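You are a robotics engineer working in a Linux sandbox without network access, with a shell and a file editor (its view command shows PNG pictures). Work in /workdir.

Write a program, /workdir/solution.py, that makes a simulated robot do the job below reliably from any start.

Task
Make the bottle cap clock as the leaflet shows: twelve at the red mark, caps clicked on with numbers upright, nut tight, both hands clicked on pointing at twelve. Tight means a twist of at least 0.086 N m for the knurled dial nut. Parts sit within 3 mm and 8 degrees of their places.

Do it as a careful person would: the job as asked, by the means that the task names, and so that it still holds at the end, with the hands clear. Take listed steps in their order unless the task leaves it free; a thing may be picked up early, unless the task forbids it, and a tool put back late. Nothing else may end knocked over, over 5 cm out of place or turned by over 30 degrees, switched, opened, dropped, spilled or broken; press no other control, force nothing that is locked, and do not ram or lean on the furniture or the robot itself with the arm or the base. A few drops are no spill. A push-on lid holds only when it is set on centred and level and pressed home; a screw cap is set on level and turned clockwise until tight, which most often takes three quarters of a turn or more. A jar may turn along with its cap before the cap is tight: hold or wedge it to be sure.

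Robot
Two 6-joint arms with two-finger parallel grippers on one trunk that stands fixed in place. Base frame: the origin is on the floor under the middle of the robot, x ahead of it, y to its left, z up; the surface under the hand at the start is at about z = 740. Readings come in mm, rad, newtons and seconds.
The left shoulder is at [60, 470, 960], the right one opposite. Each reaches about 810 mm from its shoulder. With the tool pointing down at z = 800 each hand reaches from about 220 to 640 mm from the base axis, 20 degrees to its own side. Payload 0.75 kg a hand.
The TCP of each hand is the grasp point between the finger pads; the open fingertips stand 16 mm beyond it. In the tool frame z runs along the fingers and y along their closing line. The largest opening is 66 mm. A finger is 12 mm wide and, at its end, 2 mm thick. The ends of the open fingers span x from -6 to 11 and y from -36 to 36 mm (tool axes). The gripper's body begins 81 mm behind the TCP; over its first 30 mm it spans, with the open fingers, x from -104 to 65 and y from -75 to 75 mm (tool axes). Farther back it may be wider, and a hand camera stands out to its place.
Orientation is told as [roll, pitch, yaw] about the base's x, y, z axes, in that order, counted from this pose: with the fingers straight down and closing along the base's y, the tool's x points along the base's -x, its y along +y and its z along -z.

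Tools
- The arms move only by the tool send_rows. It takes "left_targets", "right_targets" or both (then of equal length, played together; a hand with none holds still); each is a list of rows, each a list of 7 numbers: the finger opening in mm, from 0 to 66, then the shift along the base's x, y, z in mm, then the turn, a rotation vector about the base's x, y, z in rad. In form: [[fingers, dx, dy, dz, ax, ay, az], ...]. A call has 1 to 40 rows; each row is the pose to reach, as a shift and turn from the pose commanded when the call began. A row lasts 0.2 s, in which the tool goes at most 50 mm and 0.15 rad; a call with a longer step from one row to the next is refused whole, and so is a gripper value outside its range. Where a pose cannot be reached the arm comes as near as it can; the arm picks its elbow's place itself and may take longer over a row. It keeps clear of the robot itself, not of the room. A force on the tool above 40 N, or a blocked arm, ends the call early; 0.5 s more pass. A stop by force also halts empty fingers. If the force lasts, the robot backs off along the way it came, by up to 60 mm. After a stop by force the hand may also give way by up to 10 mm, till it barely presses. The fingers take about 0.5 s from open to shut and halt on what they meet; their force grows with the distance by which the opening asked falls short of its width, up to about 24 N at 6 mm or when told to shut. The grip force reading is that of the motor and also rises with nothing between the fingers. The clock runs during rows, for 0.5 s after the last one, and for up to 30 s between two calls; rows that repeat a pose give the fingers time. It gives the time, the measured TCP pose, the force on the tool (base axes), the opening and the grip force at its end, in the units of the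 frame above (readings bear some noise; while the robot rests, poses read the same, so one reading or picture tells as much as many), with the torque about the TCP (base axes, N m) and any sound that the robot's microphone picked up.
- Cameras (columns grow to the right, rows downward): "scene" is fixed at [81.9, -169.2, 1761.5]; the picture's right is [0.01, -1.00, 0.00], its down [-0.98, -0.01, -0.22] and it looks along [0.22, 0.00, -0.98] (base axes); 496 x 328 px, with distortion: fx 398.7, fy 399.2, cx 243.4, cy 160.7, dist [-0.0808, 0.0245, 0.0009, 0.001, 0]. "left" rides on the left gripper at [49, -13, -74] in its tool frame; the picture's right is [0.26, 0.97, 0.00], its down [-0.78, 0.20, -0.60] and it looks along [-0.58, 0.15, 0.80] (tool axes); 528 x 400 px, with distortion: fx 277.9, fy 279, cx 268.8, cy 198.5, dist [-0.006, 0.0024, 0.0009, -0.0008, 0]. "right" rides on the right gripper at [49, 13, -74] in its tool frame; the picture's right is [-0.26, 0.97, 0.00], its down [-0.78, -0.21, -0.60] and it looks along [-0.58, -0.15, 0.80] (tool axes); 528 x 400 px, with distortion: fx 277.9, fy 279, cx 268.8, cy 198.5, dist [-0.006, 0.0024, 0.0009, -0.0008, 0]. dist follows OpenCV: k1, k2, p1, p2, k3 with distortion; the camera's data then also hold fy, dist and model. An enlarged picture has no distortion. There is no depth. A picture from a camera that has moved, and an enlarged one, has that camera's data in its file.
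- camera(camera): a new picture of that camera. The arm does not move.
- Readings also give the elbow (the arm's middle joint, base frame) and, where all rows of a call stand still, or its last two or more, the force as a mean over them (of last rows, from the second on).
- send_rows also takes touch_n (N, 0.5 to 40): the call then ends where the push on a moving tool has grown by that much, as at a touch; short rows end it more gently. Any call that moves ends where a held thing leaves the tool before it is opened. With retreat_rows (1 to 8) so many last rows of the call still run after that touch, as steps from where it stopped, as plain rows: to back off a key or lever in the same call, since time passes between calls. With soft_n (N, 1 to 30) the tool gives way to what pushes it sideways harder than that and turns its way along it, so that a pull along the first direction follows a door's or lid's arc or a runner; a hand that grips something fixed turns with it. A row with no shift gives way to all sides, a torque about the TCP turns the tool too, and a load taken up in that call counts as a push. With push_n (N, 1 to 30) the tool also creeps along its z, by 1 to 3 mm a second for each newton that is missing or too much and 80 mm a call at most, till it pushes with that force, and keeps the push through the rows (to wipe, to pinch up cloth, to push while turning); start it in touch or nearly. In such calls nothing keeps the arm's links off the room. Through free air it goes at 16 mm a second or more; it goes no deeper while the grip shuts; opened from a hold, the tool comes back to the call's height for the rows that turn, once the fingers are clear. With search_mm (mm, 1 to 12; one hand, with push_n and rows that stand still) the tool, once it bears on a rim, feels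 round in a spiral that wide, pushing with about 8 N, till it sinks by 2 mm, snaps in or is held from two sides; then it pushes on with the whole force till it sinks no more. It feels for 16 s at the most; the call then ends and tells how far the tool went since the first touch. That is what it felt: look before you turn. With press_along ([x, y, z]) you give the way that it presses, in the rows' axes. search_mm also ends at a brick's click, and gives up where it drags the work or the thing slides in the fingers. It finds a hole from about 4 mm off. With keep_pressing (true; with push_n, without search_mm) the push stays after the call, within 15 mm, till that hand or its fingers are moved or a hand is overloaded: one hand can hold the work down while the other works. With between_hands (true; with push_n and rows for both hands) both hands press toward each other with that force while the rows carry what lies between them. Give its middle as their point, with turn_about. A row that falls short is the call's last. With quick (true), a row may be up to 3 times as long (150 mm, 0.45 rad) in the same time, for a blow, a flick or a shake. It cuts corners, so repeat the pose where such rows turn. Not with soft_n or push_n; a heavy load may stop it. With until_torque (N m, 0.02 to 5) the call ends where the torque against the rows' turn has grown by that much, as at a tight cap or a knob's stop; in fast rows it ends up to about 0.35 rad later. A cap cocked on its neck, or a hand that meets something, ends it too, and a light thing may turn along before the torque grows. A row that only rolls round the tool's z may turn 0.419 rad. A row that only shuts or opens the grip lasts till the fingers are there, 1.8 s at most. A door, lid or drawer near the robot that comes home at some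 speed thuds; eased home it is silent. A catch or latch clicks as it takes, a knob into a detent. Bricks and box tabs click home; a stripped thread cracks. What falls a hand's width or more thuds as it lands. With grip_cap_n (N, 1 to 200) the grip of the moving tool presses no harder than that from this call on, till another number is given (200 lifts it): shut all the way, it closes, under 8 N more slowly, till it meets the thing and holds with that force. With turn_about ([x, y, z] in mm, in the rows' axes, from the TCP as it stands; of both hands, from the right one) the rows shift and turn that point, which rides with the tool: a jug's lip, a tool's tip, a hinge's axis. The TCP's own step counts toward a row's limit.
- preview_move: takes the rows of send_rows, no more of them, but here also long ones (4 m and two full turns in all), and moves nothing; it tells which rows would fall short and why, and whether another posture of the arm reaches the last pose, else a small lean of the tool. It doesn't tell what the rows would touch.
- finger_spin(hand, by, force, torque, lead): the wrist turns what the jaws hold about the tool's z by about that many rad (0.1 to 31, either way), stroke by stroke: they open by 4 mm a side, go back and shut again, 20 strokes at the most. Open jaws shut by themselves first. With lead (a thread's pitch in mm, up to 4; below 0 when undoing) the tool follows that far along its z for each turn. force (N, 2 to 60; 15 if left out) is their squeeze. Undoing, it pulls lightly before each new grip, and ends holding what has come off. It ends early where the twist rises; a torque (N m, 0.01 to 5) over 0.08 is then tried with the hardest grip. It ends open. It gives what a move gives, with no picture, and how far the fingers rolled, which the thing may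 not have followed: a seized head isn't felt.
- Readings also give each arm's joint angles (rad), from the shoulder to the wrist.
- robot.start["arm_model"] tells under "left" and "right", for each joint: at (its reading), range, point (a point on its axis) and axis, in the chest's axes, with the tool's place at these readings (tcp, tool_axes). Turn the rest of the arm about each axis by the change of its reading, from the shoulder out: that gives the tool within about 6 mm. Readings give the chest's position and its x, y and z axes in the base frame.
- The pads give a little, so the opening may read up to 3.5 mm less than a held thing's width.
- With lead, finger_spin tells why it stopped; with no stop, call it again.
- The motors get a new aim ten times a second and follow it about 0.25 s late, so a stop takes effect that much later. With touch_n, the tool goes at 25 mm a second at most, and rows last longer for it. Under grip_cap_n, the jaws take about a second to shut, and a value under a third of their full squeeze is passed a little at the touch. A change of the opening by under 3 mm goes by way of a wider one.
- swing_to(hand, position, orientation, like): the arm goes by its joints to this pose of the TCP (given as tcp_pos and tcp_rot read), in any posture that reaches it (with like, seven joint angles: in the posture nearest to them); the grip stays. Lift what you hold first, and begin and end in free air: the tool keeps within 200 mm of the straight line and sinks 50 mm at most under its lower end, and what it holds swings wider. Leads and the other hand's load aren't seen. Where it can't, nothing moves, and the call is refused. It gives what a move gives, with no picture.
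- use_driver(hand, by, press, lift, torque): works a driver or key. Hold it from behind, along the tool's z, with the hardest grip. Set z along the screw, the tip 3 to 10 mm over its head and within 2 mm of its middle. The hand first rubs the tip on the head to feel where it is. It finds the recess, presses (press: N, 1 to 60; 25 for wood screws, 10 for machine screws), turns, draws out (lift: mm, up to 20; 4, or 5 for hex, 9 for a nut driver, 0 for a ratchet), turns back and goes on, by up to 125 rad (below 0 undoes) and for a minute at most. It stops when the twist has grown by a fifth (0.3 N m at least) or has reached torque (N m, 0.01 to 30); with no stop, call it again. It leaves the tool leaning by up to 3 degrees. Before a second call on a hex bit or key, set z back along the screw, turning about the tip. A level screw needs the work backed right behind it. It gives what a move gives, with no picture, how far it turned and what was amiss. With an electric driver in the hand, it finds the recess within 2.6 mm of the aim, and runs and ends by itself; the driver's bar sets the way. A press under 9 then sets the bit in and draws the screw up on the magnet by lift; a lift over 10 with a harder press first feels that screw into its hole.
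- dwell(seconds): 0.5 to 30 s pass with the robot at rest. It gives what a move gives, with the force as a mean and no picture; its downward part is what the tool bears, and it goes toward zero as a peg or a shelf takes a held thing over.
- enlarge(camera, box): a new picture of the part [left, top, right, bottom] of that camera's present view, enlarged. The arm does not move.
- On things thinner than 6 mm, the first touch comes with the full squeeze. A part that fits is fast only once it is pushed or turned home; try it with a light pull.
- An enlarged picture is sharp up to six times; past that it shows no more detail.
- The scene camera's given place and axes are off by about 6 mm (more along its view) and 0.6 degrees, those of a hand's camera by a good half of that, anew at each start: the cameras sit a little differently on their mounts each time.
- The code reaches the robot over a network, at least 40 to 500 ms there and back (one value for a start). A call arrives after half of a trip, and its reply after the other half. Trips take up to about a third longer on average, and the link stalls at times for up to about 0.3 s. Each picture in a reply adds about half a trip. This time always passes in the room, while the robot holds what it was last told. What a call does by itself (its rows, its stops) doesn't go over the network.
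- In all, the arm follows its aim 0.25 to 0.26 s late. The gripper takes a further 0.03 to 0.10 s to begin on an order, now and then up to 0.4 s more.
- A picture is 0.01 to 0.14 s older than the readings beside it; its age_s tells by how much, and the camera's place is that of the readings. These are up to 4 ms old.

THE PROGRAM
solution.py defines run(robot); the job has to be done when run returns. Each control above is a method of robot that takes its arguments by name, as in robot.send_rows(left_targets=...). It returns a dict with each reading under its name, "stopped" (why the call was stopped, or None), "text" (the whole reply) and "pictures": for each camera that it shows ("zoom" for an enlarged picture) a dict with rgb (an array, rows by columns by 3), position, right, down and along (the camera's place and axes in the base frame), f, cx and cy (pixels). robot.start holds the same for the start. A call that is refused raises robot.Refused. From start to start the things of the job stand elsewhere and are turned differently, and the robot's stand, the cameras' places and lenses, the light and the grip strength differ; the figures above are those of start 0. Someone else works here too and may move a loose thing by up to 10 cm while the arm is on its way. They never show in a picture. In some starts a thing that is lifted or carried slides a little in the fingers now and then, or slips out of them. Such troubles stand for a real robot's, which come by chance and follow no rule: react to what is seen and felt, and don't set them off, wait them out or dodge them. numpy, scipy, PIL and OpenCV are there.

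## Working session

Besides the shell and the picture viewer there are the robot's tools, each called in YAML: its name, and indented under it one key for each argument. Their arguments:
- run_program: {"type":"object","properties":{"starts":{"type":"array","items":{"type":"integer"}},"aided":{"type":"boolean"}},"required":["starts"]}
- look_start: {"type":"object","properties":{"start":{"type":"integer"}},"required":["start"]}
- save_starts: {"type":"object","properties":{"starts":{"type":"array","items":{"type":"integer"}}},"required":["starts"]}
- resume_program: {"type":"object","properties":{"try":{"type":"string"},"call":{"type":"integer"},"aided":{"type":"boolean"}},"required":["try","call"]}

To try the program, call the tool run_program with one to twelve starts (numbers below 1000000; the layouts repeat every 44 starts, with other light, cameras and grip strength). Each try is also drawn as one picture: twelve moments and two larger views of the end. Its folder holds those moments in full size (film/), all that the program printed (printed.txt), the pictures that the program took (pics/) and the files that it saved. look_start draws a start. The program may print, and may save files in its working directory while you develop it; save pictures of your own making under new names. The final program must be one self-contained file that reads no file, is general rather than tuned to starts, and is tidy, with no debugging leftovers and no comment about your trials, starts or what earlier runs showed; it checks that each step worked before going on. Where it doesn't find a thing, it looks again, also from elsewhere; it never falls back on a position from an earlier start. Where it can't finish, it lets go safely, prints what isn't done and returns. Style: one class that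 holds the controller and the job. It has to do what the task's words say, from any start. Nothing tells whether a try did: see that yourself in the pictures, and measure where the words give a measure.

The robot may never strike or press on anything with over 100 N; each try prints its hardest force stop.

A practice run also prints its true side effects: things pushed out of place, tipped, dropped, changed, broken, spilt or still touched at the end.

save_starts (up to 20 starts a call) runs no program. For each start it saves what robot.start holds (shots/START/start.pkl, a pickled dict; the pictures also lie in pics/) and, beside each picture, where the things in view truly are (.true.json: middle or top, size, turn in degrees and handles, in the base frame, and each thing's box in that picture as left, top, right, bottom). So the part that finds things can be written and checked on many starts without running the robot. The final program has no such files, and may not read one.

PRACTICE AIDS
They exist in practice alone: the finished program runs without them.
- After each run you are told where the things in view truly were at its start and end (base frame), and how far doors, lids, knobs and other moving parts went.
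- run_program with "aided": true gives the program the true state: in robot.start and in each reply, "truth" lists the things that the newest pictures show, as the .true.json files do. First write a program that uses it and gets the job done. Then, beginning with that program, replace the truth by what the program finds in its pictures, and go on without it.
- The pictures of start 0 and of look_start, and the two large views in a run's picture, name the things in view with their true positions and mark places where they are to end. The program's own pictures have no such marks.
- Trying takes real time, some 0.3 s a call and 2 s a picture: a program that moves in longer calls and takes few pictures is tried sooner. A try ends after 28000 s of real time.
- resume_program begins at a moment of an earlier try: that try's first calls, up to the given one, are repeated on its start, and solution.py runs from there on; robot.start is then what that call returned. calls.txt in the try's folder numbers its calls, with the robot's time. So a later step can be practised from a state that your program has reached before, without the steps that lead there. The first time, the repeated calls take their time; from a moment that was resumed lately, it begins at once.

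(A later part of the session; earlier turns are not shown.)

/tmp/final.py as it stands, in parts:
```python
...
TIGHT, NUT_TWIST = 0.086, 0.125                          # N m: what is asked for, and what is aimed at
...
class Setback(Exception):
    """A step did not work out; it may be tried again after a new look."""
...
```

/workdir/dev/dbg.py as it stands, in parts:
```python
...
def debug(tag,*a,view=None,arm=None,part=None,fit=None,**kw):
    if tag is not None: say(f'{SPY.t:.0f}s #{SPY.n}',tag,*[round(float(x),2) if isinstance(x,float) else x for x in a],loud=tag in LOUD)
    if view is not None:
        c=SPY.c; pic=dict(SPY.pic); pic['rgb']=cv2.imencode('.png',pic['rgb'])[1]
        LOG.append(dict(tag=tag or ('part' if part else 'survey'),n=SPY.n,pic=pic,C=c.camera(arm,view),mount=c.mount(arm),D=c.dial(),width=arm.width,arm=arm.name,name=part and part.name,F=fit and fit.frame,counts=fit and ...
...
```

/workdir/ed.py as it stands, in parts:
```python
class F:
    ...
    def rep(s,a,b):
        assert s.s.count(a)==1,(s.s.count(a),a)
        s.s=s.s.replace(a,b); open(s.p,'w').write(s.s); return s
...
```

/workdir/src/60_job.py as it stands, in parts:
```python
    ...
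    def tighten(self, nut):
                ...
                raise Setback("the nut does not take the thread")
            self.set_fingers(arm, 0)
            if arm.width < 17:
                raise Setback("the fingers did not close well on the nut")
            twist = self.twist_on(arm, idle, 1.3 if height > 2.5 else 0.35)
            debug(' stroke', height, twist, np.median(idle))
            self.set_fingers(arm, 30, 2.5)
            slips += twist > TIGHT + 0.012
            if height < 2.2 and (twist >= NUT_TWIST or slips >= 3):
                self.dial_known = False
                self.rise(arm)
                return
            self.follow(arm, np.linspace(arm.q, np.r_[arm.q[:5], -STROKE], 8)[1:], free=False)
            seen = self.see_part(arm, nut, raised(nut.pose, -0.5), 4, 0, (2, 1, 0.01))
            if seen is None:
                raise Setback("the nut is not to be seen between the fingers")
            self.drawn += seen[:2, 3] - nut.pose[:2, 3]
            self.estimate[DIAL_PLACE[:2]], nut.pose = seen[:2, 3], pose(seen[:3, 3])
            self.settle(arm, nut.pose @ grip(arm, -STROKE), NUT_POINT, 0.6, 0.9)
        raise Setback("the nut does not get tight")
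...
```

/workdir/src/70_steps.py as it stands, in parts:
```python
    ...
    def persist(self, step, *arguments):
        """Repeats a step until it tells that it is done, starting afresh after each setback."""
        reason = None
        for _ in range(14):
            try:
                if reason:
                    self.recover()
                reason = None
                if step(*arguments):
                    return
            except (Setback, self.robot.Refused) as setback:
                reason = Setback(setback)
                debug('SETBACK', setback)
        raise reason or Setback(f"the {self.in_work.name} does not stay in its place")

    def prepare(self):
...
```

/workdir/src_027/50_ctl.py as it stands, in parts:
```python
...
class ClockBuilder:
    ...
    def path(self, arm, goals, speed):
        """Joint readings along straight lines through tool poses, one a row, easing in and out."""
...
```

View /workdir/runs/028_start299/film.png

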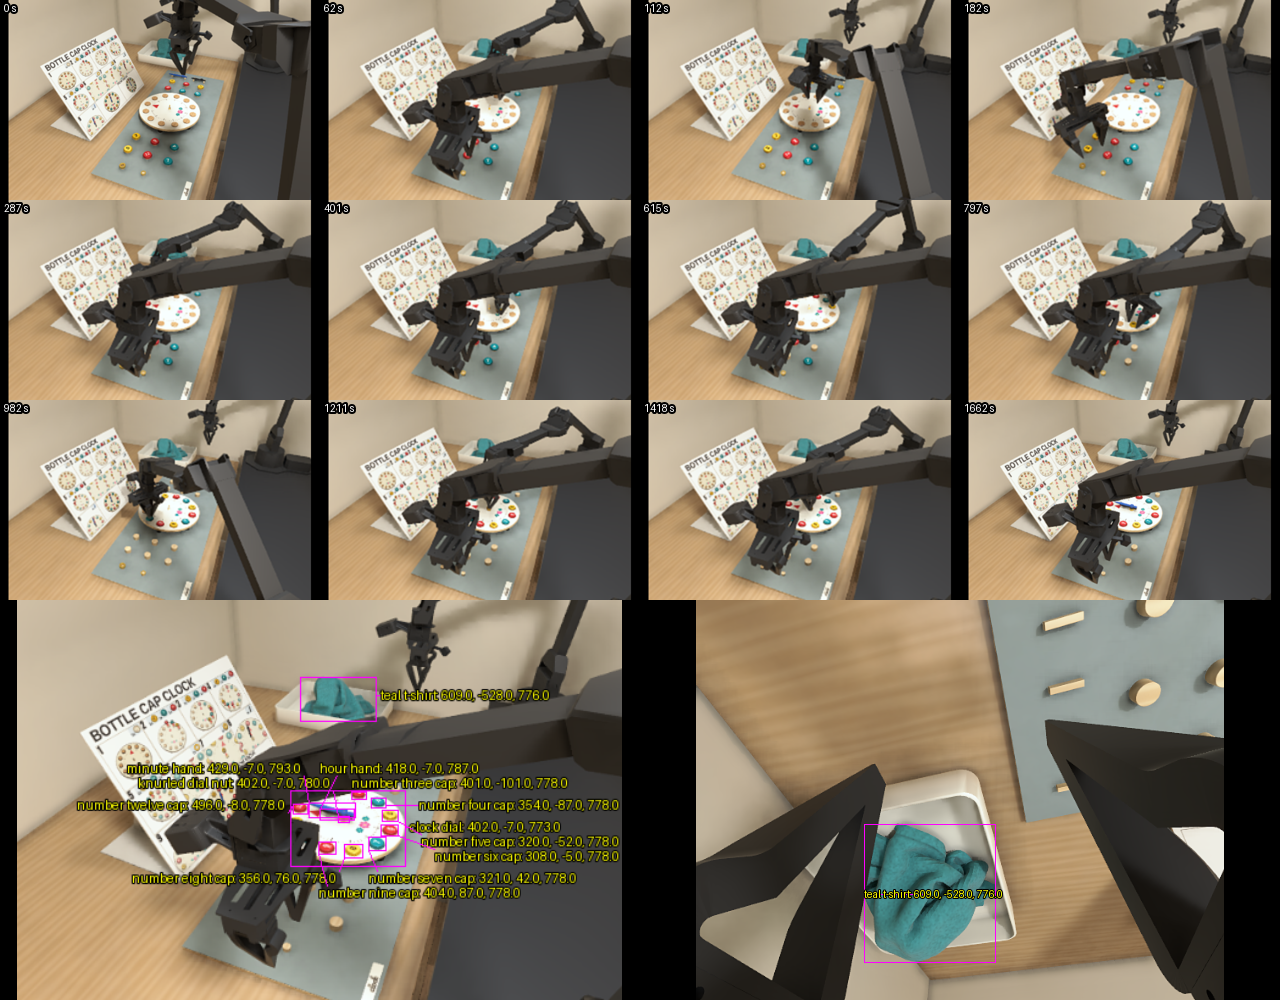

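```bash
cd /workdir && ls runs/028_start299 runs/028_start299/film | head -40; ls runs/028_start299/pics | tail -5; cat runs/028_start299/printed.txt | tail; tail -5 runs/028_start299/calls.txt | cut -c1-250
```

```text
runs/028_start299:
calls.txt
film
film.png
pics
printed.txt
solution.py

runs/028_start299/film:
00_0s.png
01_62s.png
02_112s.png
03_182s.png
04_287s.png
05_401s.png
06_615s.png
07_797s.png
08_982s.png
09_1211s.png
10_1418s.png
11_1662s.png
947_zoom.png
968_zoom.json
968_zoom.png
984_zoom.json
984_zoom.png
The clock is made.
1143 1655.0 s camera
1144 1655.2 s enlarge
1145 1656.8 s send_rows
1146 1658.2 s send_rows
1147 1662.0 s send_rows
```

```bash
cd /workdir && python - <<'E'
import glob,os,re,cv2,numpy as np
rows=[]
for s in (299,300):
    fs=sorted(glob.glob(f'runs/028_start{s}/pics/*.png'),key=lambda f:int(re.match(r'\d+',os.path.basename(f)).group()))
    print(s,len(fs),[os.path.basename(f) for f in fs[-8:]])
    t=[cv2.resize(cv2.imread(f),(396,300)) for f in fs[-8:]]
    rows+= [np.hstack(t[:4]),np.hstack(t[4:])]
cv2.imwrite('v/end28.png',np.vstack(rows))
E
```

```text
299 287 ['1195_left.png', '1196_zoom.png', '1198_left.png', '1199_zoom.png', '1201_left.png', '1202_zoom.png', '1205_right.png', '1207_zoom.png']
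300 326 ['1088_right.png', '1089_zoom.png', '1091_right.png', '1092_zoom.png', '1094_right.png', '1095_zoom.png', '1097_right.png', '1098_zoom.png']
```

View /workdir/v/end28.png

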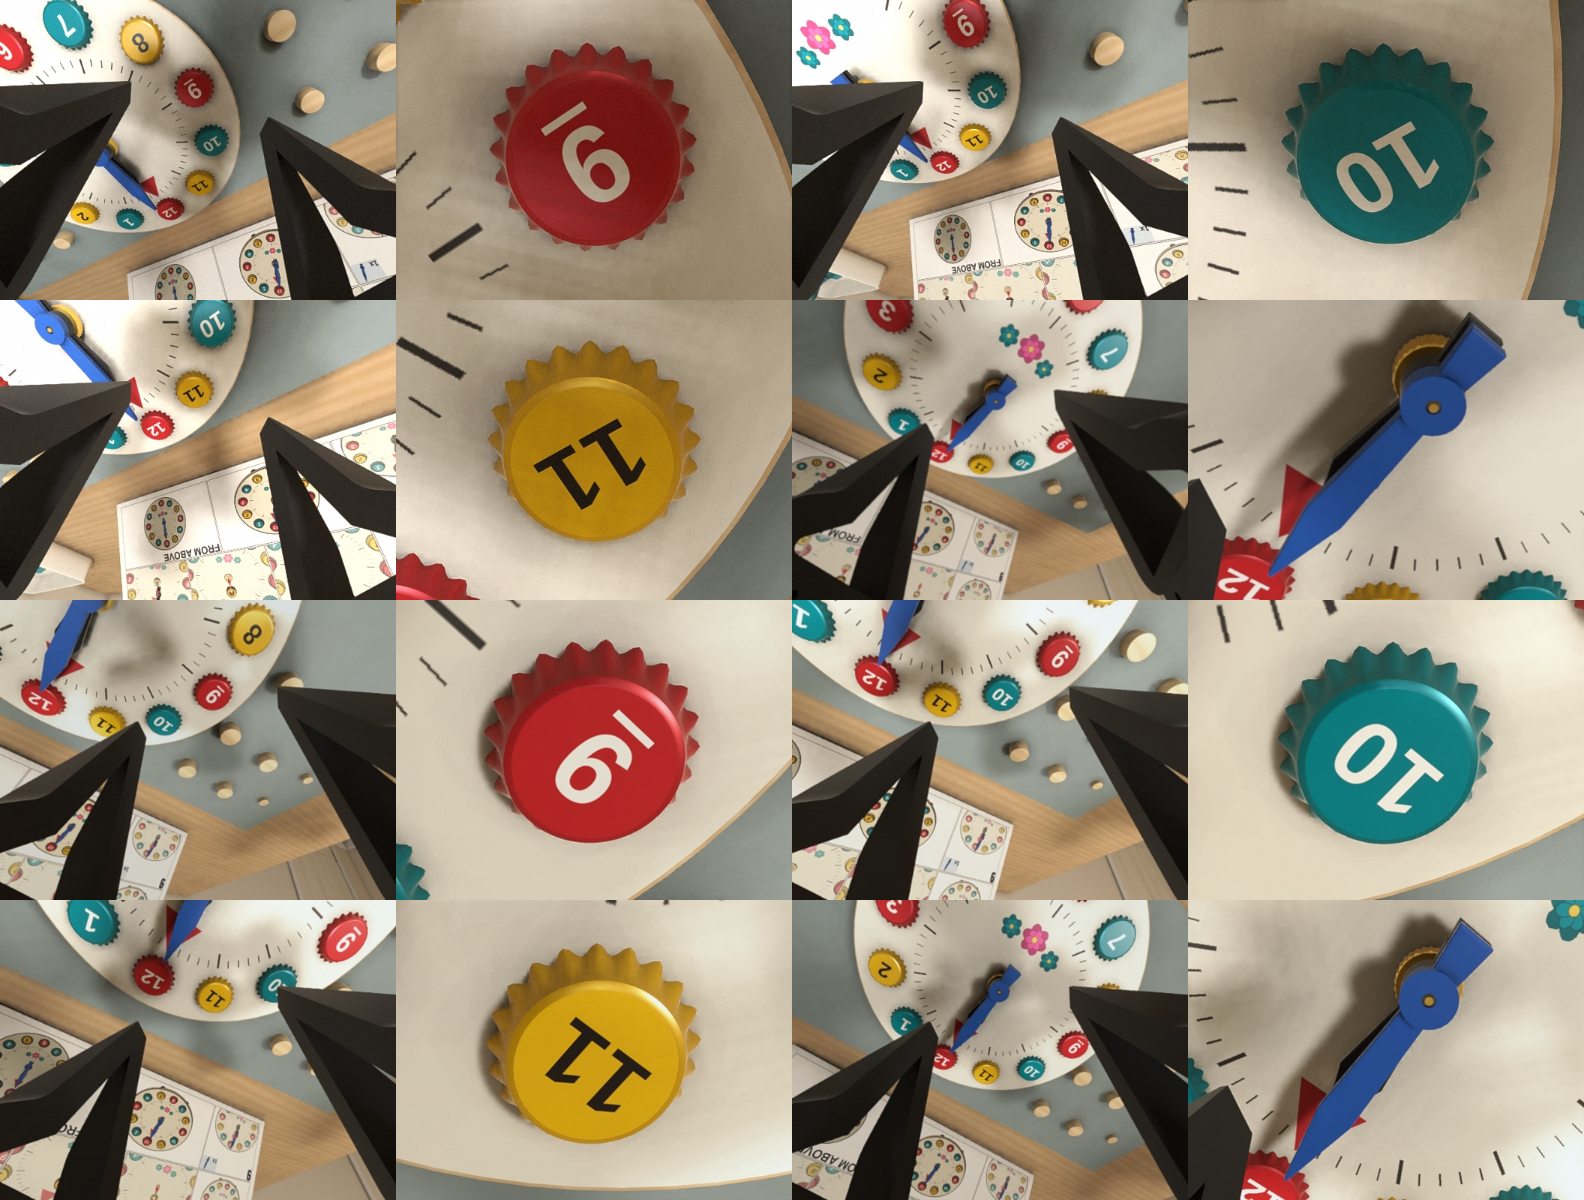

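```bash
cd /workdir && python - <<'E'
from ed import F
F('70_steps.py').rep('''                reason = Setback(setback)
                debug('SETBACK', setback)
''','''                reason = Setback(setback)
                print(f"Starting afresh, because {reason}.")
                debug('SETBACK', setback)
''')
F('60_job.py').rep('''            if height < 2.2 and (twist >= NUT_TWIST or slips >= 3):
                self.dial_known = False
''','''            if height < 2.2 and (twist >= NUT_TWIST or slips >= 3):
                print(f"The nut has taken a twist of {twist:.3f} N m.")
                self.dial_known = False
''')
E
python final.py && python -c "import solution; print('ok')" && cp -r src src_029 && cp solution.py sol_029.py && diff sol_028.py solution.py; python - <<'E'
used=[133,135,136,143,144,145,152,164,220,221,223,226,229,231,233,238,247,252,257,263,266,269,271,272,274,278,279,285,286,287,288,289,290,292,293,294,295,297,298,299,300,302,303,304]
print(sorted(set(range(44))-{u%44 for u in used}))
E
ls runs | sed 's/.*start//' | sort -n | uniq | tr '\n' ' '
```

```text
1933 lines
ok
1703a1704
>                 print(f"The nut has taken a twist of {twist:.3f} N m.")
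1867a1869
>                 print(f"Starting afresh, because {reason}.")
[16, 17, 19, 41, 42]
0 2 4 5 7 8 10 11 15 16 20 32 44 47 55 61 71 133 135 136 143 144 145 152 164 178 182 186 192 195 203 213 220 221 223 226 229 231 233 238 247 252 257 263 266 269 271 272 274 278 279 285 286 287 288 289 290 292 293 294 295 297 298 299 300 302 303 304 
```

run_program:
  starts: [305,306,307,308,309,311,321,324,325,327,340,345]

```text
start 305: the program ran to its end; ended at 1701 s after 1105 calls; force stops 0; side effects: none; picture: runs/029_start305/film.png
truly, at the start (base frame, mm): clock dial middle [375.0, 2.0, 773.0], turned -90.0 degrees; brass washer middle [355.0, 307.0, 758.0], turned 90.0 degrees; number one cap middle [370.0, -170.0, 760.0], turned -70.0 degrees; number two cap middle [440.0, 174.0, 760.0], turned -125.0 degrees; number three cap middle [370.0, -235.0, 760.0], turned -82.0 degrees; number four cap middle [300.0, 174.0, 760.0], turned -35.0 degrees; number five cap middle [440.0, 239.0, 760.0], turned -105.0 degrees; number six cap middle [440.0, -170.0, 760.0], turned -60.0 degrees; number seven cap middle [300.0, 239.0, 760.0], turned -150.0 degrees; number eight cap middle [440.0, -235.0, 760.0], turned -78.0 degrees; number nine cap middle [370.0, 174.0, 760.0], turned -115.0 degrees; number ten cap middle [300.0, -170.0, 760.0], turned -50.0 degrees; number eleven cap middle [300.0, -235.0, 760.0], turned -98.0 degrees; number twelve cap middle [370.0, 239.0, 760.0], turned -135.0 degrees; knurled dial nut middle [425.0, 307.0, 758.0], turned 90.0 degrees; hour hand middle [326.0, -303.0, 760.0], turned -90.0 degrees
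truly, at the end (base frame, mm): clock dial middle [372.0, -8.0, 773.0], turned -110.0 degrees; number one cap middle [432.0, -81.0, 778.0], turned -112.0 degrees; number two cap middle [387.0, -101.0, 778.0], turned -111.0 degrees; number three cap middle [339.0, -96.0, 778.0], turned -110.0 degrees; number four cap middle [299.0, -68.0, 778.0], turned -114.0 degrees; number five cap middle [279.0, -24.0, 778.0], turned -111.0 degrees; number six cap middle [284.0, 25.0, 778.0], turned -110.0 degrees; number seven cap middle [312.0, 64.0, 778.0], turned -109.0 degrees; number eight cap middle [356.0, 84.0, 778.0], turned -113.0 degrees; number nine cap middle [405.0, 80.0, 778.0], turned -112.0 degrees; number ten cap middle [444.0, 51.0, 778.0], turned -110.0 degrees; number eleven cap middle [464.0, 7.0, 778.0], turned -110.0 degrees; number twelve cap middle [460.0, -41.0, 778.0], turned -110.0 degrees; knurled dial nut middle [372.0, -8.0, 780.0], turned 116.0 degrees; hour hand middle [387.0, -14.0, 787.0], turned -110.0 degrees; minute hand middle [397.0, -18.0, 793.0], turned -111.0 degrees
The nut has taken a twist of 0.133 N m.
The clock is made.

start 306: the program ran to its end; ended at 1709 s after 1097 calls; force stops 0; side effects: none; picture: runs/029_start306/film.png
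truly, at the start (base frame, mm): clock dial middle [467.0, -30.0, 773.0], turned -91.0 degrees; brass washer middle [453.0, 275.0, 758.0], turned 89.0 degrees; number one cap middle [459.0, -202.0, 760.0], turned -71.0 degrees; number two cap middle [535.0, 141.0, 760.0], turned -126.0 degrees; number three cap middle [457.0, -267.0, 760.0], turned -83.0 degrees; number four cap middle [395.0, 143.0, 760.0], turned -36.0 degrees; number five cap middle [536.0, 206.0, 760.0], turned -106.0 degrees; number six cap middle [529.0, -203.0, 760.0], turned -61.0 degrees; number seven cap middle [396.0, 208.0, 760.0], turned -151.0 degrees; number eight cap middle [527.0, -268.0, 760.0], turned -79.0 degrees; number nine cap middle [465.0, 142.0, 760.0], turned -116.0 degrees; number ten cap middle [389.0, -201.0, 760.0], turned -51.0 degrees; number eleven cap middle [387.0, -266.0, 760.0], turned -99.0 degrees; number twelve cap middle [466.0, 207.0, 760.0], turned -136.0 degrees; knurled dial nut middle [523.0, 274.0, 758.0], turned 89.0 degrees; hour hand middle [412.0, -334.0, 760.0], turned -91.0 degrees
truly, at the end (base frame, mm): clock dial middle [437.0, -51.0, 773.0], turned -95.0 degrees; number one cap middle [515.0, -104.0, 778.0], turned -95.0 degrees; number two cap middle [478.0, -136.0, 778.0], turned -96.0 degrees; number three cap middle [430.0, -144.0, 778.0], turned -95.0 degrees; number four cap middle [384.0, -128.0, 778.0], turned -95.0 degrees; number five cap middle [352.0, -91.0, 778.0], turned -94.0 degrees; number six cap middle [344.0, -43.0, 778.0], turned -94.0 degrees; number seven cap middle [360.0, 3.0, 778.0], turned -97.0 degrees; number eight cap middle [397.0, 34.0, 778.0], turned -95.0 degrees; number nine cap middle [445.0, 43.0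, 778.0], turned -95.0 degrees; number ten cap middle [491.0, 27.0, 778.0], turned -95.0 degrees; number eleven cap middle [522.0, -10.0, 778.0], turned -96.0 degrees; number twelve cap middle [531.0, -58.0, 778.0], turned -96.0 degrees; knurled dial nut middle [437.0, -51.0, 780.0], turned 56.0 degrees; hour hand middle [453.0, -52.0, 787.0], turned -95.0 degrees; minute hand middle [464.0, -53.0, 793.0], turned -95.0 degrees
Starting afresh, because the cap 5 cannot be brought to its place with this grip.
The nut has taken a twist of 0.142 N m.
The clock is made.

start 307: the program ran to its end; ended at 1766 s after 1182 calls; force stops 0; side effects: none; picture: runs/029_start307/film.png
truly, at the start (base frame, mm): clock dial middle [521.0, -27.0, 773.0], turned -88.0 degrees; number one cap middle [521.0, -199.0, 760.0], turned -68.0 degrees; number two cap middle [582.0, 147.0, 760.0], turned -123.0 degrees; number three cap middle [523.0, -264.0, 760.0], turned -80.0 degrees; number four cap middle [442.0, 143.0, 760.0], turned -33.0 degrees; number five cap middle [580.0, 212.0, 760.0], turned -103.0 degrees; number six cap middle [591.0, -197.0, 760.0], turned -58.0 degrees; number seven cap middle [440.0, 208.0, 760.0], turned -148.0 degrees; number eight cap middle [593.0, -262.0, 760.0], turned -76.0 degrees; number nine cap middle [512.0, 145.0, 760.0], turned -113.0 degrees; number ten cap middle [451.0, -201.0, 760.0], turned -48.0 degrees; number eleven cap middle [453.0, -266.0, 760.0], turned -96.0 degrees; number twelve cap middle [510.0, 210.0, 760.0], turned -133.0 degrees; hour hand middle [481.0, -333.0, 760.0], turned -88.0 degrees; minute hand middle [587.0, -330.0, 760.0], turned -88.0 degrees; clock project board middle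 [501.0, -27.0, 751.0], turned -88.0 degrees
truly, at the end (base frame, mm): clock dial middle [489.0, -42.0, 773.0], turned -78.0 degrees; number one cap middle [579.0, -71.0, 778.0], turned -79.0 degrees; number five cap middle [420.0, -105.0, 778.0], turned -78.0 degrees; number six cap middle [397.0, -62.0, 778.0], turned -78.0 degrees; number seven cap middle [400.0, -13.0, 778.0], turned -76.0 degrees; number ten cap middle [518.0, 48.0, 778.0], turned -77.0 degrees; number eleven cap middle [559.0, 21.0, 778.0], turned -77.0 degrees; number twelve cap middle [581.0, -22.0, 778.0], turned -79.0 degrees; knurled dial nut middle [489.0, -42.0, 780.0], turned 67.0 degrees; hour hand middle [505.0, -39.0, 787.0], turned -78.0 degrees; minute hand middle [516.0, -36.0, 793.0], turned -78.0 degrees; teal t-shirt middle [710.0, -528.0, 776.0], its own corners (two of the hem, then the upper outer ends) [[705.0, -449.0, 745.0], [713.0, -521.0, 745.0], [611.0, -577.0, 745.0], [786.0, -473.0, 745.0]], the middle of its top edge [686.0, -612.0, 749.0], 20% lying open; shirt basket middle [700.0, -524.0, 765.0], turned -180.0 degrees; clock project board middle [501.0, -28.0, 751.0], turned -88.0 degrees
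The nut has taken a twist of 0.143 N m.
The clock is made.

start 308: the program ran to its end; ended at 1522 s after 995 calls; force stops 0; side effects: none; picture: runs/029_start308/film.png
truly, at the start (base frame, mm): clock dial middle [376.0, -126.0, 773.0], turned -89.0 degrees; brass washer middle [353.0, 179.0, 758.0], turned 91.0 degrees; number one cap middle [373.0, -298.0, 760.0], turned -69.0 degrees; number two cap middle [440.0, 47.0, 760.0], turned -124.0 degrees; number three cap middle [374.0, -363.0, 760.0], turned -81.0 degrees; number four cap middle [300.0, 46.0, 760.0], turned -34.0 degrees; number five cap middle [439.0, 112.0, 760.0], turned -104.0 degrees; number six cap middle [443.0, -297.0, 760.0], turned -59.0 degrees; number seven cap middle [299.0, 111.0, 760.0], turned -149.0 degrees; number eight cap middle [444.0, -362.0, 760.0], turned -77.0 degrees; number nine cap middle [370.0, 46.0, 760.0], turned -114.0 degrees; number ten cap middle [303.0, -298.0, 760.0], turned -49.0 degrees; number eleven cap middle [304.0, -363.0, 760.0], turned -97.0 degrees; number twelve cap middle [369.0, 111.0, 760.0], turned -134.0 degrees; knurled dial nut middle [423.0, 180.0, 758.0], turned 91.0 degrees; hour hand middle [331.0, -431.0, 760.0], turned -89.0 degrees
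truly, at the end (base frame, mm): clock dial middle [349.0, -127.0, 773.0], turned -91.0 degrees; brass washer middle [349.0, -127.0, 776.0], turned 3.0 degrees; number one cap middle [429.0, -176.0, 778.0], turned -91.0 degrees; number two cap middle [394.0, -210.0, 778.0], turned -93.0 degrees; number three cap middle [347.0, -221.0, 778.0], turned -91.0 degrees; number four cap middle [300.0, -207.0, 778.0], turned -92.0 degrees; number five cap middle [266.0, -172.0, 778.0], turned -91.0 degrees; number six cap middle [255.0, -125.0, 778.0], turned -91.0 degrees; number seven cap middle [269.0, -78.0, 778.0], turned -92.0 degrees; number eight cap middle [304.0, -44.0, 778.0], turned -91.0 degrees; number nine cap middle [351.0, -33.0, 778.0], turned -90.0 degrees; number ten cap middle [398.0, -47.0, 778.0], turned -91.0 degrees; number eleven cap middle [432.0, -82.0, 778.0], turned -91.0 degrees; number twelve cap middle [443.0, -130.0, 778.0], turned -93.0 degrees; knurled dial nut middle [349.0, -127.0, 780.0], turned -42.0 degrees; hour hand middle [365.0, -127.0, 787.0], turned -91.0 degrees
Starting afresh, because the cap 5 cannot be brought to its place with this grip.
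The nut has taken a twist of 0.183 N m.
The clock is made.

start 309: the program ran to its end; ended at 1560 s after 1071 calls; force stops 0; side effects: none; picture: runs/029_start309/film.png
truly, at the start (base frame, mm): clock dial middle [480.0, -110.0, 773.0], turned -90.0 degrees; brass washer middle [458.0, 194.0, 758.0], turned 90.0 degrees; number one cap middle [476.0, -282.0, 760.0], turned -70.0 degrees; number two cap middle [544.0, 62.0, 760.0], turned -125.0 degrees; number three cap middle [476.0, -347.0, 760.0], turned -82.0 degrees; number four cap middle [404.0, 61.0, 760.0], turned -35.0 degrees; number five cap middle [544.0, 127.0, 760.0], turned -105.0 degrees; number six cap middle [546.0, -282.0, 760.0], turned -60.0 degrees; number seven cap middle [404.0, 126.0, 760.0], turned -150.0 degrees; number eight cap middle [546.0, -347.0, 760.0], turned -78.0 degrees; number nine cap middle [474.0, 61.0, 760.0], turned -115.0 degrees; number ten cap middle [406.0, -283.0, 760.0], turned -50.0 degrees; number eleven cap middle [406.0, -348.0, 760.0], turned -98.0 degrees; number twelve cap middle [474.0, 126.0, 760.0], turned -135.0 degrees; knurled dial nut middle [528.0, 195.0, 758.0], turned 90.0 degrees; hour hand middle [432.0, -416.0, 760.0], turned -90.0 degrees
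truly, at the end (base frame, mm): clock dial middle [442.0, -99.0, 773.0], turned -93.0 degrees; number one cap middle [521.0, -150.0, 778.0], turned -92.0 degrees; number two cap middle [485.0, -182.0, 778.0], turned -93.0 degrees; number three cap middle [437.0, -193.0, 778.0], turned -94.0 degrees; number four cap middle [391.0, -178.0, 778.0], turned -92.0 degrees; number five cap middle [358.0, -142.0, 778.0], turned -93.0 degrees; number six cap middle [348.0, -94.0, 778.0], turned -93.0 degrees; number seven cap middle [363.0, -48.0, 778.0], turned -93.0 degrees; number eight cap middle [399.0, -15.0, 778.0], turned -93.0 degrees; number nine cap middle [446.0, -5.0, 778.0], turned -93.0 degrees; number ten cap middle [492.0, -20.0, 778.0], turned -92.0 degrees; number eleven cap middle [525.0, -56.0, 778.0], turned -92.0 degrees; number twelve cap middle [535.0, -103.0, 778.0], turned -94.0 degrees; knurled dial nut middle [442.0, -99.0, 780.0], turned 2.0 degrees; hour hand middle [458.0, -100.0, 787.0], turned -93.0 degrees; minute hand middle [469.0, -100.0, 793.0], turned -93.0 degrees
The nut has taken a twist of 0.170 N m.
The clock is made.

start 311: the program ran to its end; ended at 2386 s after 1316 calls; force stops 0; side effects: none; picture: runs/029_start311/film.png
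truly, at the start (base frame, mm): clock dial middle [520.0, -13.0, 773.0], turned -89.0 degrees; brass washer middle [497.0, 292.0, 758.0], turned 91.0 degrees; number one cap middle [516.0, -185.0, 760.0], turned -69.0 degrees; number two cap middle [583.0, 159.0, 760.0], turned -124.0 degrees; number three cap middle [517.0, -250.0, 760.0], turned -81.0 degrees; number four cap middle [443.0, 158.0, 760.0], turned -34.0 degrees; number five cap middle [582.0, 224.0, 760.0], turned -104.0 degrees; number six cap middle [586.0, -185.0, 760.0], turned -59.0 degrees; number seven cap middle [442.0, 223.0, 760.0], turned -149.0 degrees; number eight cap middle [587.0, -250.0, 760.0], turned -77.0 degrees; number nine cap middle [513.0, 159.0, 760.0], turned -114.0 degrees; number ten cap middle [446.0, -186.0, 760.0], turned -49.0 degrees; number eleven cap middle [447.0, -251.0, 760.0], turned -97.0 degrees; number twelve cap middle [512.0, 224.0, 760.0], turned -134.0 degrees; knurled dial nut middle [567.0, 292.0, 758.0], turned 91.0 degrees; hour hand middle [474.0, -319.0, 760.0], turned -89.0 degrees
truly, at the end (base frame, mm): clock dial middle [486.0, -25.0, 773.0], turned -84.0 degrees; number one cap middle [571.0, -64.0, 778.0], turned -84.0 degrees; number three cap middle [495.0, -118.0, 778.0], turned -83.0 degrees; number four cap middle [447.0, -110.0, 778.0], turned -84.0 degrees; number five cap middle [409.0, -80.0, 778.0], turned -85.0 degrees; number nine cap middle [477.0, 69.0, 778.0], turned -86.0 degrees; number ten cap middle [525.0, 61.0, 778.0], turned -84.0 degrees; number eleven cap middle [562.0, 30.0, 778.0], turned -84.0 degrees; number twelve cap middle [579.0, -16.0, 778.0], turned -84.0 degrees; knurled dial nut middle [486.0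, -25.0, 780.0], turned 72.0 degrees; hour hand middle [502.0, -23.0, 787.0], turned -84.0 degrees; minute hand middle [513.0, -22.0, 793.0], turned -84.0 degrees; teal t-shirt middle [709.0, -528.0, 776.0], its own corners (two of the hem, then the upper outer ends) [[705.0, -449.0, 745.0], [713.0, -521.0, 745.0], [611.0, -577.0, 745.0], [786.0, -473.0, 745.0]], the middle of its top edge [686.0, -612.0, 749.0], 20% lying open; shirt basket middle [700.0, -525.0, 765.0], turned -180.0 degrees
Starting afresh, because the cap 10 cannot be brought to its place with this grip.
The nut has taken a twist of 0.110 N m.
The clock is made.

start 321: the program ran to its end; ended at 1579 s after 1107 calls; force stops 0; side effects: none; picture: runs/029_start321/film.png
truly, at the start (base frame, mm): clock dial middle [510.0, -24.0, 773.0], turned -89.0 degrees; brass washer middle [487.0, 281.0, 758.0], turned 91.0 degrees; number one cap middle [506.0, -196.0, 760.0], turned -69.0 degrees; number two cap middle [573.0, 148.0, 760.0], turned -124.0 degrees; number three cap middle [507.0, -261.0, 760.0], turned -81.0 degrees; number four cap middle [433.0, 147.0, 760.0], turned -34.0 degrees; number five cap middle [573.0, 213.0, 760.0], turned -104.0 degrees; number six cap middle [576.0, -196.0, 760.0], turned -59.0 degrees; number seven cap middle [433.0, 212.0, 760.0], turned -149.0 degrees; number eight cap middle [577.0, -261.0, 760.0], turned -77.0 degrees; number nine cap middle [503.0, 148.0, 760.0], turned -114.0 degrees; number ten cap middle [436.0, -197.0, 760.0], turned -49.0 degrees; number eleven cap middle [437.0, -262.0, 760.0], turned -97.0 degrees; number twelve cap middle [503.0, 213.0, 760.0], turned -134.0 degrees; knurled dial nut middle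 [557.0, 281.0, 758.0], turned 91.0 degrees; hour hand middle [463.0, -330.0, 760.0], turned -89.0 degrees
truly, at the end (base frame, mm): clock dial middle [475.0, -37.0, 773.0], turned -82.0 degrees; number one cap middle [562.0, -73.0, 778.0], turned -82.0 degrees; number three cap middle [488.0, -130.0, 778.0], turned -83.0 degrees; number ten cap middle [511.0, 50.0, 778.0], turned -83.0 degrees; number eleven cap middle [549.0, 20.0, 778.0], turned -82.0 degrees; number twelve cap middle [568.0, -24.0, 778.0], turned -82.0 degrees; knurled dial nut middle [475.0, -37.0, 780.0], turned 68.0 degrees; hour hand middle [491.0, -35.0, 787.0], turned -82.0 degrees; minute hand middle [502.0, -33.0, 793.0], turned -82.0 degrees; teal t-shirt middle [710.0, -528.0, 776.0], its own corners (two of the hem, then the upper outer ends) [[705.0, -449.0, 745.0], [713.0, -521.0, 745.0], [611.0, -577.0, 745.0], [786.0, -473.0, 745.0]], the middle of its top edge [686.0, -612.0, 749.0], 20% lying open; shirt basket middle [700.0, -524.0, 765.0], turned -180.0 degrees; clock project board middle [489.0, -25.0, 751.0], turned -89.0 degrees
The nut has taken a twist of 0.137 N m.
The clock is made.

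start 324: the program ran to its end; ended at 1781 s after 1218 calls; force stops 0; side effects: none; picture: runs/029_start324/film.png
truly, at the start (base frame, mm): clock dial middle [375.0, -25.0, 773.0], turned -90.0 degrees; brass washer middle [355.0, 280.0, 758.0], turned 90.0 degrees; number one cap middle [370.0, -197.0, 760.0], turned -70.0 degrees; number two cap middle [440.0, 147.0, 760.0], turned -125.0 degrees; number three cap middle [370.0, -262.0, 760.0], turned -82.0 degrees; number four cap middle [300.0, 147.0, 760.0], turned -35.0 degrees; number five cap middle [440.0, 212.0, 760.0], turned -105.0 degrees; number six cap middle [440.0, -197.0, 760.0], turned -60.0 degrees; number seven cap middle [300.0, 212.0, 760.0], turned -150.0 degrees; number eight cap middle [440.0, -262.0, 760.0], turned -78.0 degrees; number nine cap middle [370.0, 147.0, 760.0], turned -115.0 degrees; number ten cap middle [300.0, -197.0, 760.0], turned -50.0 degrees; number eleven cap middle [300.0, -262.0, 760.0], turned -98.0 degrees; number twelve cap middle [370.0, 212.0, 760.0], turned -135.0 degrees; knurled dial nut middle [425.0, 280.0, 758.0], turned 90.0 degrees; hour hand middle [326.0, -330.0, 760.0], turned -90.0 degrees
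truly, at the end (base frame, mm): clock dial middle [374.0, -34.0, 773.0], turned -92.0 degrees; number one cap middle [454.0, -84.0, 778.0], turned -92.0 degrees; number two cap middle [418.0, -117.0, 778.0], turned -90.0 degrees; number three cap middle [371.0, -128.0, 778.0], turned -92.0 degrees; number four cap middle [324.0, -114.0, 778.0], turned -92.0 degrees; number five cap middle [291.0, -78.0, 778.0], turned -92.0 degrees; number six cap middle [280.0, -30.0, 778.0], turned -92.0 degrees; number seven cap middle [295.0, 16.0, 778.0], turned -92.0 degrees; number eight cap middle [330.0, 49.0, 778.0], turned -91.0 degrees; number nine cap middle [378.0, 60.0, 778.0], turned -93.0 degrees; number ten cap middle [424.0, 46.0, 778.0], turned -93.0 degrees; number eleven cap middle [457.0, 10.0, 778.0], turned -92.0 degrees; number twelve cap middle [468.0, -37.0, 778.0], turned -90.0 degrees; knurled dial nut middle [374.0, -34.0, 780.0], turned 18.0 degrees; hour hand middle [390.0, -34.0, 787.0], turned -92.0 degrees; minute hand middle [401.0, -35.0, 793.0], turned -92.0 degrees
Starting afresh, because the cap 10 cannot be brought to its place with this grip.
The nut has taken a twist of 0.125 N m.
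The clock is made.

start 325: the program ran to its end; ended at 1809 s after 1091 calls; force stops 0; side effects: none; picture: runs/029_start325/film.png
truly, at the start (base frame, mm): clock dial middle [377.0, -30.0, 773.0], turned -89.0 degrees; brass washer middle [354.0, 274.0, 758.0], turned 91.0 degrees; number one cap middle [374.0, -202.0, 760.0], turned -69.0 degrees; number two cap middle [440.0, 142.0, 760.0], turned -124.0 degrees; number three cap middle [374.0, -267.0, 760.0], turned -81.0 degrees; number four cap middle [300.0, 141.0, 760.0], turned -34.0 degrees; number five cap middle [440.0, 207.0, 760.0], turned -104.0 degrees; number six cap middle [444.0, -202.0, 760.0], turned -59.0 degrees; number seven cap middle [300.0, 206.0, 760.0], turned -149.0 degrees; number eight cap middle [444.0, -267.0, 760.0], turned -77.0 degrees; number nine cap middle [370.0, 142.0, 760.0], turned -114.0 degrees; number ten cap middle [304.0, -203.0, 760.0], turned -49.0 degrees; number eleven cap middle [304.0, -268.0, 760.0], turned -97.0 degrees; number twelve cap middle [370.0, 207.0, 760.0], turned -134.0 degrees; knurled dial nut middle [424.0, 275.0, 758.0], turned 91.0 degrees; hour hand middle [331.0, -336.0, 760.0], turned -89.0 degrees
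truly, at the end (base frame, mm): clock dial middle [363.0, -64.0, 773.0], turned -94.0 degrees; number one cap middle [440.0, -117.0, 778.0], turned -93.0 degrees; number seven cap middle [285.0, -11.0, 778.0], turned -93.0 degrees; number eight cap middle [322.0, 21.0, 778.0], turned -91.0 degrees; number nine cap middle [370.0, 30.0, 778.0], turned -99.0 degrees; number ten cap middle [416.0, 14.0, 778.0], turned -94.0 degrees; number eleven cap middle [447.0, -23.0, 778.0], turned -95.0 degrees; number twelve cap middle [456.0, -71.0, 778.0], turned -94.0 degrees; knurled dial nut middle [363.0, -64.0, 780.0], turned 18.0 degrees; hour hand middle [379.0, -65.0, 787.0], turned -94.0 degrees; minute hand middle [389.0, -66.0, 793.0], turned -94.0 degrees; teal t-shirt middle [560.0, -528.0, 776.0], its own corners (two of the hem, then the upper outer ends) [[555.0, -449.0, 745.0], [563.0, -521.0, 745.0], [461.0, -577.0, 745.0], [636.0, -473.0, 745.0]], the middle of its top edge [536.0, -612.0, 749.0], 20% lying open; shirt basket middle [550.0, -524.0, 765.0], turned -180.0 degrees; clock project board middle [357.0, -31.0, 751.0], turned -89.0 degrees
Starting afresh, because the cap 2 is no longer between the fingers.
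Starting afresh, because stopped in row 4 (left hand): the held thing left the tool; the commanded pose is now the measured one.
The nut has taken a twist of 0.150 N m.
The clock is made.

start 327: the program ran to its end; ended at 2204 s after 1257 calls; force stops 1, the hardest at 40 N; side effects: none; picture: runs/029_start327/film.png
truly, at the start (base frame, mm): clock dial middle [467.0, -19.0, 773.0], turned -88.0 degrees; brass washer middle [436.0, 285.0, 758.0], turned 92.0 degrees; number one cap middle [468.0, -191.0, 760.0], turned -68.0 degrees; number two cap middle [526.0, 155.0, 760.0], turned -123.0 degrees; number three cap middle [470.0, -256.0, 760.0], turned -80.0 degrees; number four cap middle [386.0, 150.0, 760.0], turned -33.0 degrees; number five cap middle [523.0, 220.0, 760.0], turned -103.0 degrees; number six cap middle [538.0, -189.0, 760.0], turned -58.0 degrees; number seven cap middle [383.0, 215.0, 760.0], turned -148.0 degrees; number eight cap middle [540.0, -254.0, 760.0], turned -76.0 degrees; number nine cap middle [456.0, 153.0, 760.0], turned -113.0 degrees; number ten cap middle [398.0, -194.0, 760.0], turned -48.0 degrees; number eleven cap middle [400.0, -259.0, 760.0], turned -96.0 degrees; number twelve cap middle [453.0, 218.0, 760.0], turned -133.0 degrees; knurled dial nut middle [506.0, 287.0, 758.0], turned 92.0 degrees; hour hand middle [428.0, -326.0, 760.0], turned -88.0 degrees
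truly, at the end (base frame, mm): clock dial middle [421.0, -47.0, 773.0], turned -88.0 degrees; number one cap middle [504.0, -91.0, 778.0], turned -88.0 degrees; number two cap middle [471.0, -127.0, 778.0], turned -88.0 degrees; number three cap middle [424.0, -141.0, 778.0], turned -87.0 degrees; number four cap middle [377.0, -130.0, 778.0], turned -88.0 degrees; number five cap middle [341.0, -97.0, 778.0], turned -88.0 degrees; number six cap middle [327.0, -51.0, 778.0], turned -89.0 degrees; number seven cap middle [337.0, -4.0, 778.0], turned -88.0 degrees; number eight cap middle [370.0, 32.0, 778.0], turned -87.0 degrees; number nine cap middle [417.0, 47.0, 778.0], turned -89.0 degrees; number ten cap middle [464.0, 36.0, 778.0], turned -87.0 degrees; number eleven cap middle [500.0, 3.0, 778.0], turned -89.0 degrees; number twelve cap middle [514.0, -44.0, 778.0], turned -89.0 degrees; knurled dial nut middle [421.0, -47.0, 780.0], turned 55.0 degrees; hour hand middle [437.0, -47.0, 787.0], turned -88.0 degrees; minute hand middle [448.0, -46.0, 793.0], turned -88.0 degrees
Starting afresh, because stopped in row 7 (left hand): the held thing left the tool; the commanded pose is now the measured one.
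Starting afresh, because the fingers did not close well on the cap 12.
Starting afresh, because the cap 12 is not where it was.
Starting afresh, because the fingers did not close well on the washer.
Starting afresh, because the washer is not where it was.
Starting afresh, because stopped in row 2 (left hand): the force on the tool passed its limit at 40 N (the readings are from after the stop); the commanded pose is now the measured one.
Starting afresh, because the fingers did not close well on the washer.
Starting afresh, because the nut is not to be seen between the fingers.
The nut has taken a twist of 0.148 N m.
The clock is made.

start 340: the program ran to its end; ended at 2053 s after 1096 calls; force stops 0; side effects: none; picture: runs/029_start340/film.png
truly, at the start (base frame, mm): clock dial middle [525.0, -25.0, 773.0], turned -90.0 degrees; brass washer middle [505.0, 280.0, 758.0], turned 90.0 degrees; number one cap middle [520.0, -197.0, 760.0], turned -70.0 degrees; number two cap middle [590.0, 147.0, 760.0], turned -125.0 degrees; number three cap middle [520.0, -262.0, 760.0], turned -82.0 degrees; number four cap middle [450.0, 147.0, 760.0], turned -35.0 degrees; number five cap middle [590.0, 212.0, 760.0], turned -105.0 degrees; number six cap middle [590.0, -197.0, 760.0], turned -60.0 degrees; number seven cap middle [450.0, 212.0, 760.0], turned -150.0 degrees; number eight cap middle [590.0, -262.0, 760.0], turned -78.0 degrees; number nine cap middle [520.0, 147.0, 760.0], turned -115.0 degrees; number ten cap middle [450.0, -197.0, 760.0], turned -50.0 degrees; number eleven cap middle [450.0, -262.0, 760.0], turned -98.0 degrees; number twelve cap middle [520.0, 212.0, 760.0], turned -135.0 degrees; knurled dial nut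 middle [575.0, 280.0, 758.0], turned 90.0 degrees; hour hand middle [476.0, -330.0, 760.0], turned -90.0 degrees
truly, at the end (base frame, mm): clock dial middle [495.0, -53.0, 773.0], turned -76.0 degrees; number one cap middle [586.0, -79.0, 778.0], turned -77.0 degrees; number two cap middle [560.0, -121.0, 778.0], turned -75.0 degrees; number three cap middle [518.0, -144.0, 778.0], turned -76.0 degrees; number four cap middle [469.0, -143.0, 778.0], turned -75.0 degrees; number five cap middle [428.0, -118.0, 778.0], turned -76.0 degrees; number six cap middle [404.0, -75.0, 778.0], turned -74.0 degrees; number seven cap middle [405.0, -26.0, 778.0], turned -77.0 degrees; number eight cap middle [430.0, 15.0, 778.0], turned -75.0 degrees; number nine cap middle [473.0, 39.0, 778.0], turned -76.0 degrees; number ten cap middle [522.0, 38.0, 778.0], turned -75.0 degrees; number eleven cap middle [563.0, 12.0, 778.0], turned -77.0 degrees; number twelve cap middle [587.0, -30.0, 778.0], turned -77.0 degrees; knurled dial nut middle [495.0, -53.0, 780.0], turned 78.0 degrees; hour hand middle [511.0, -49.0, 787.0], turned -76.0 degrees; minute hand middle [522.0, -46.0, 793.0], turned -75.0 degrees
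The nut has taken a twist of 0.133 N m.
The clock is made.

start 345: the program ran to its end; ended at 4895 s after 3344 calls; force stops 0; side effects: none; picture: runs/029_start345/film.png
truly, at the start (base frame, mm): clock dial middle [520.0, -16.0, 773.0], turned -90.0 degrees; brass washer middle [497.0, 289.0, 758.0], turned 90.0 degrees; number one cap middle [516.0, -188.0, 760.0], turned -70.0 degrees; number two cap middle [583.0, 157.0, 760.0], turned -125.0 degrees; number three cap middle [517.0, -253.0, 760.0], turned -82.0 degrees; number four cap middle [443.0, 156.0, 760.0], turned -35.0 degrees; number five cap middle [583.0, 222.0, 760.0], turned -105.0 degrees; number six cap middle [586.0, -187.0, 760.0], turned -60.0 degrees; number seven cap middle [443.0, 221.0, 760.0], turned -150.0 degrees; number eight cap middle [587.0, -252.0, 760.0], turned -78.0 degrees; number nine cap middle [513.0, 156.0, 760.0], turned -115.0 degrees; number ten cap middle [446.0, -188.0, 760.0], turned -50.0 degrees; number eleven cap middle [447.0, -253.0, 760.0], turned -98.0 degrees; number twelve cap middle [513.0, 221.0, 760.0], turned -135.0 degrees; knurled dial nut middle [567.0, 290.0, 758.0], turned 90.0 degrees; hour hand middle [473.0, -321.0, 760.0], turned -90.0 degrees
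truly, at the end (base frame, mm): clock dial middle [402.0, -220.0, 773.0], turned -100.0 degrees; number one cap middle [474.0, -280.0, 778.0], turned -101.0 degrees; number two cap middle [435.0, -308.0, 778.0], turned -101.0 degrees; number three cap middle [386.0, -312.0, 778.0], turned -100.0 degrees; number four cap middle [342.0, -292.0, 778.0], turned -99.0 degrees; number five cap middle [314.0, -252.0, 778.0], turned -99.0 degrees; number six cap middle [310.0, -203.0, 778.0], turned -100.0 degrees; number seven cap middle [330.0, -159.0, 778.0], turned -101.0 degrees; number eight cap middle [370.0, -131.0, 778.0], turned -100.0 degrees; number nine cap middle [418.0, -127.0, 778.0], turned -100.0 degrees; number ten cap middle [463.0, -147.0, 778.0], turned -100.0 degrees; number eleven cap middle [491.0, -187.0, 778.0], turned -100.0 degrees; number twelve cap middle [495.0, -236.0, 778.0], turned -103.0 degrees; knurled dial nut middle [402.0, -220.0, 780.0], turned -9.0 degrees; hour hand middle [475.0, -328.0, 760.0], turned -89.0 degrees; minute hand middle [581.0, -327.0, 760.0], turned -89.0 degrees
Starting afresh, because the nut does not get tight.
Starting afresh, because stopped in row 4 (right hand): the held thing left the tool; the commanded pose is now the measured one.
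Starting afresh, because stopped in row 4 (right hand): the held thing left the tool; the commanded pose is now the measured one.
Starting afresh, because the nut does not get tight.
Starting afresh, because the nut does not get tight.
Starting afresh, because the nut does not get tight.
Starting afresh, because the nut does not get tight.
The nut has taken a twist of 0.177 N m.
Starting afresh, because no arm can carry the hour hand to its place.
Starting afresh, because the hour hand is nowhere to be seen.
Starting afresh, because it takes too long.
Starting afresh, because it takes too long.
Starting afresh, because it takes too long.
Starting afresh, because it takes too long.
Starting afresh, because it takes too long.
Starting afresh, because it takes too long.
Starting afresh, because it takes too long.
Starting afresh, because it takes too long.
Starting afresh, because it takes too long.
Starting afresh, because it takes too long.
Starting afresh, because it takes too long.
Starting afresh, because it takes too long.
Stopped, because it takes too long.
Not done: hour hand, minute hand.
```

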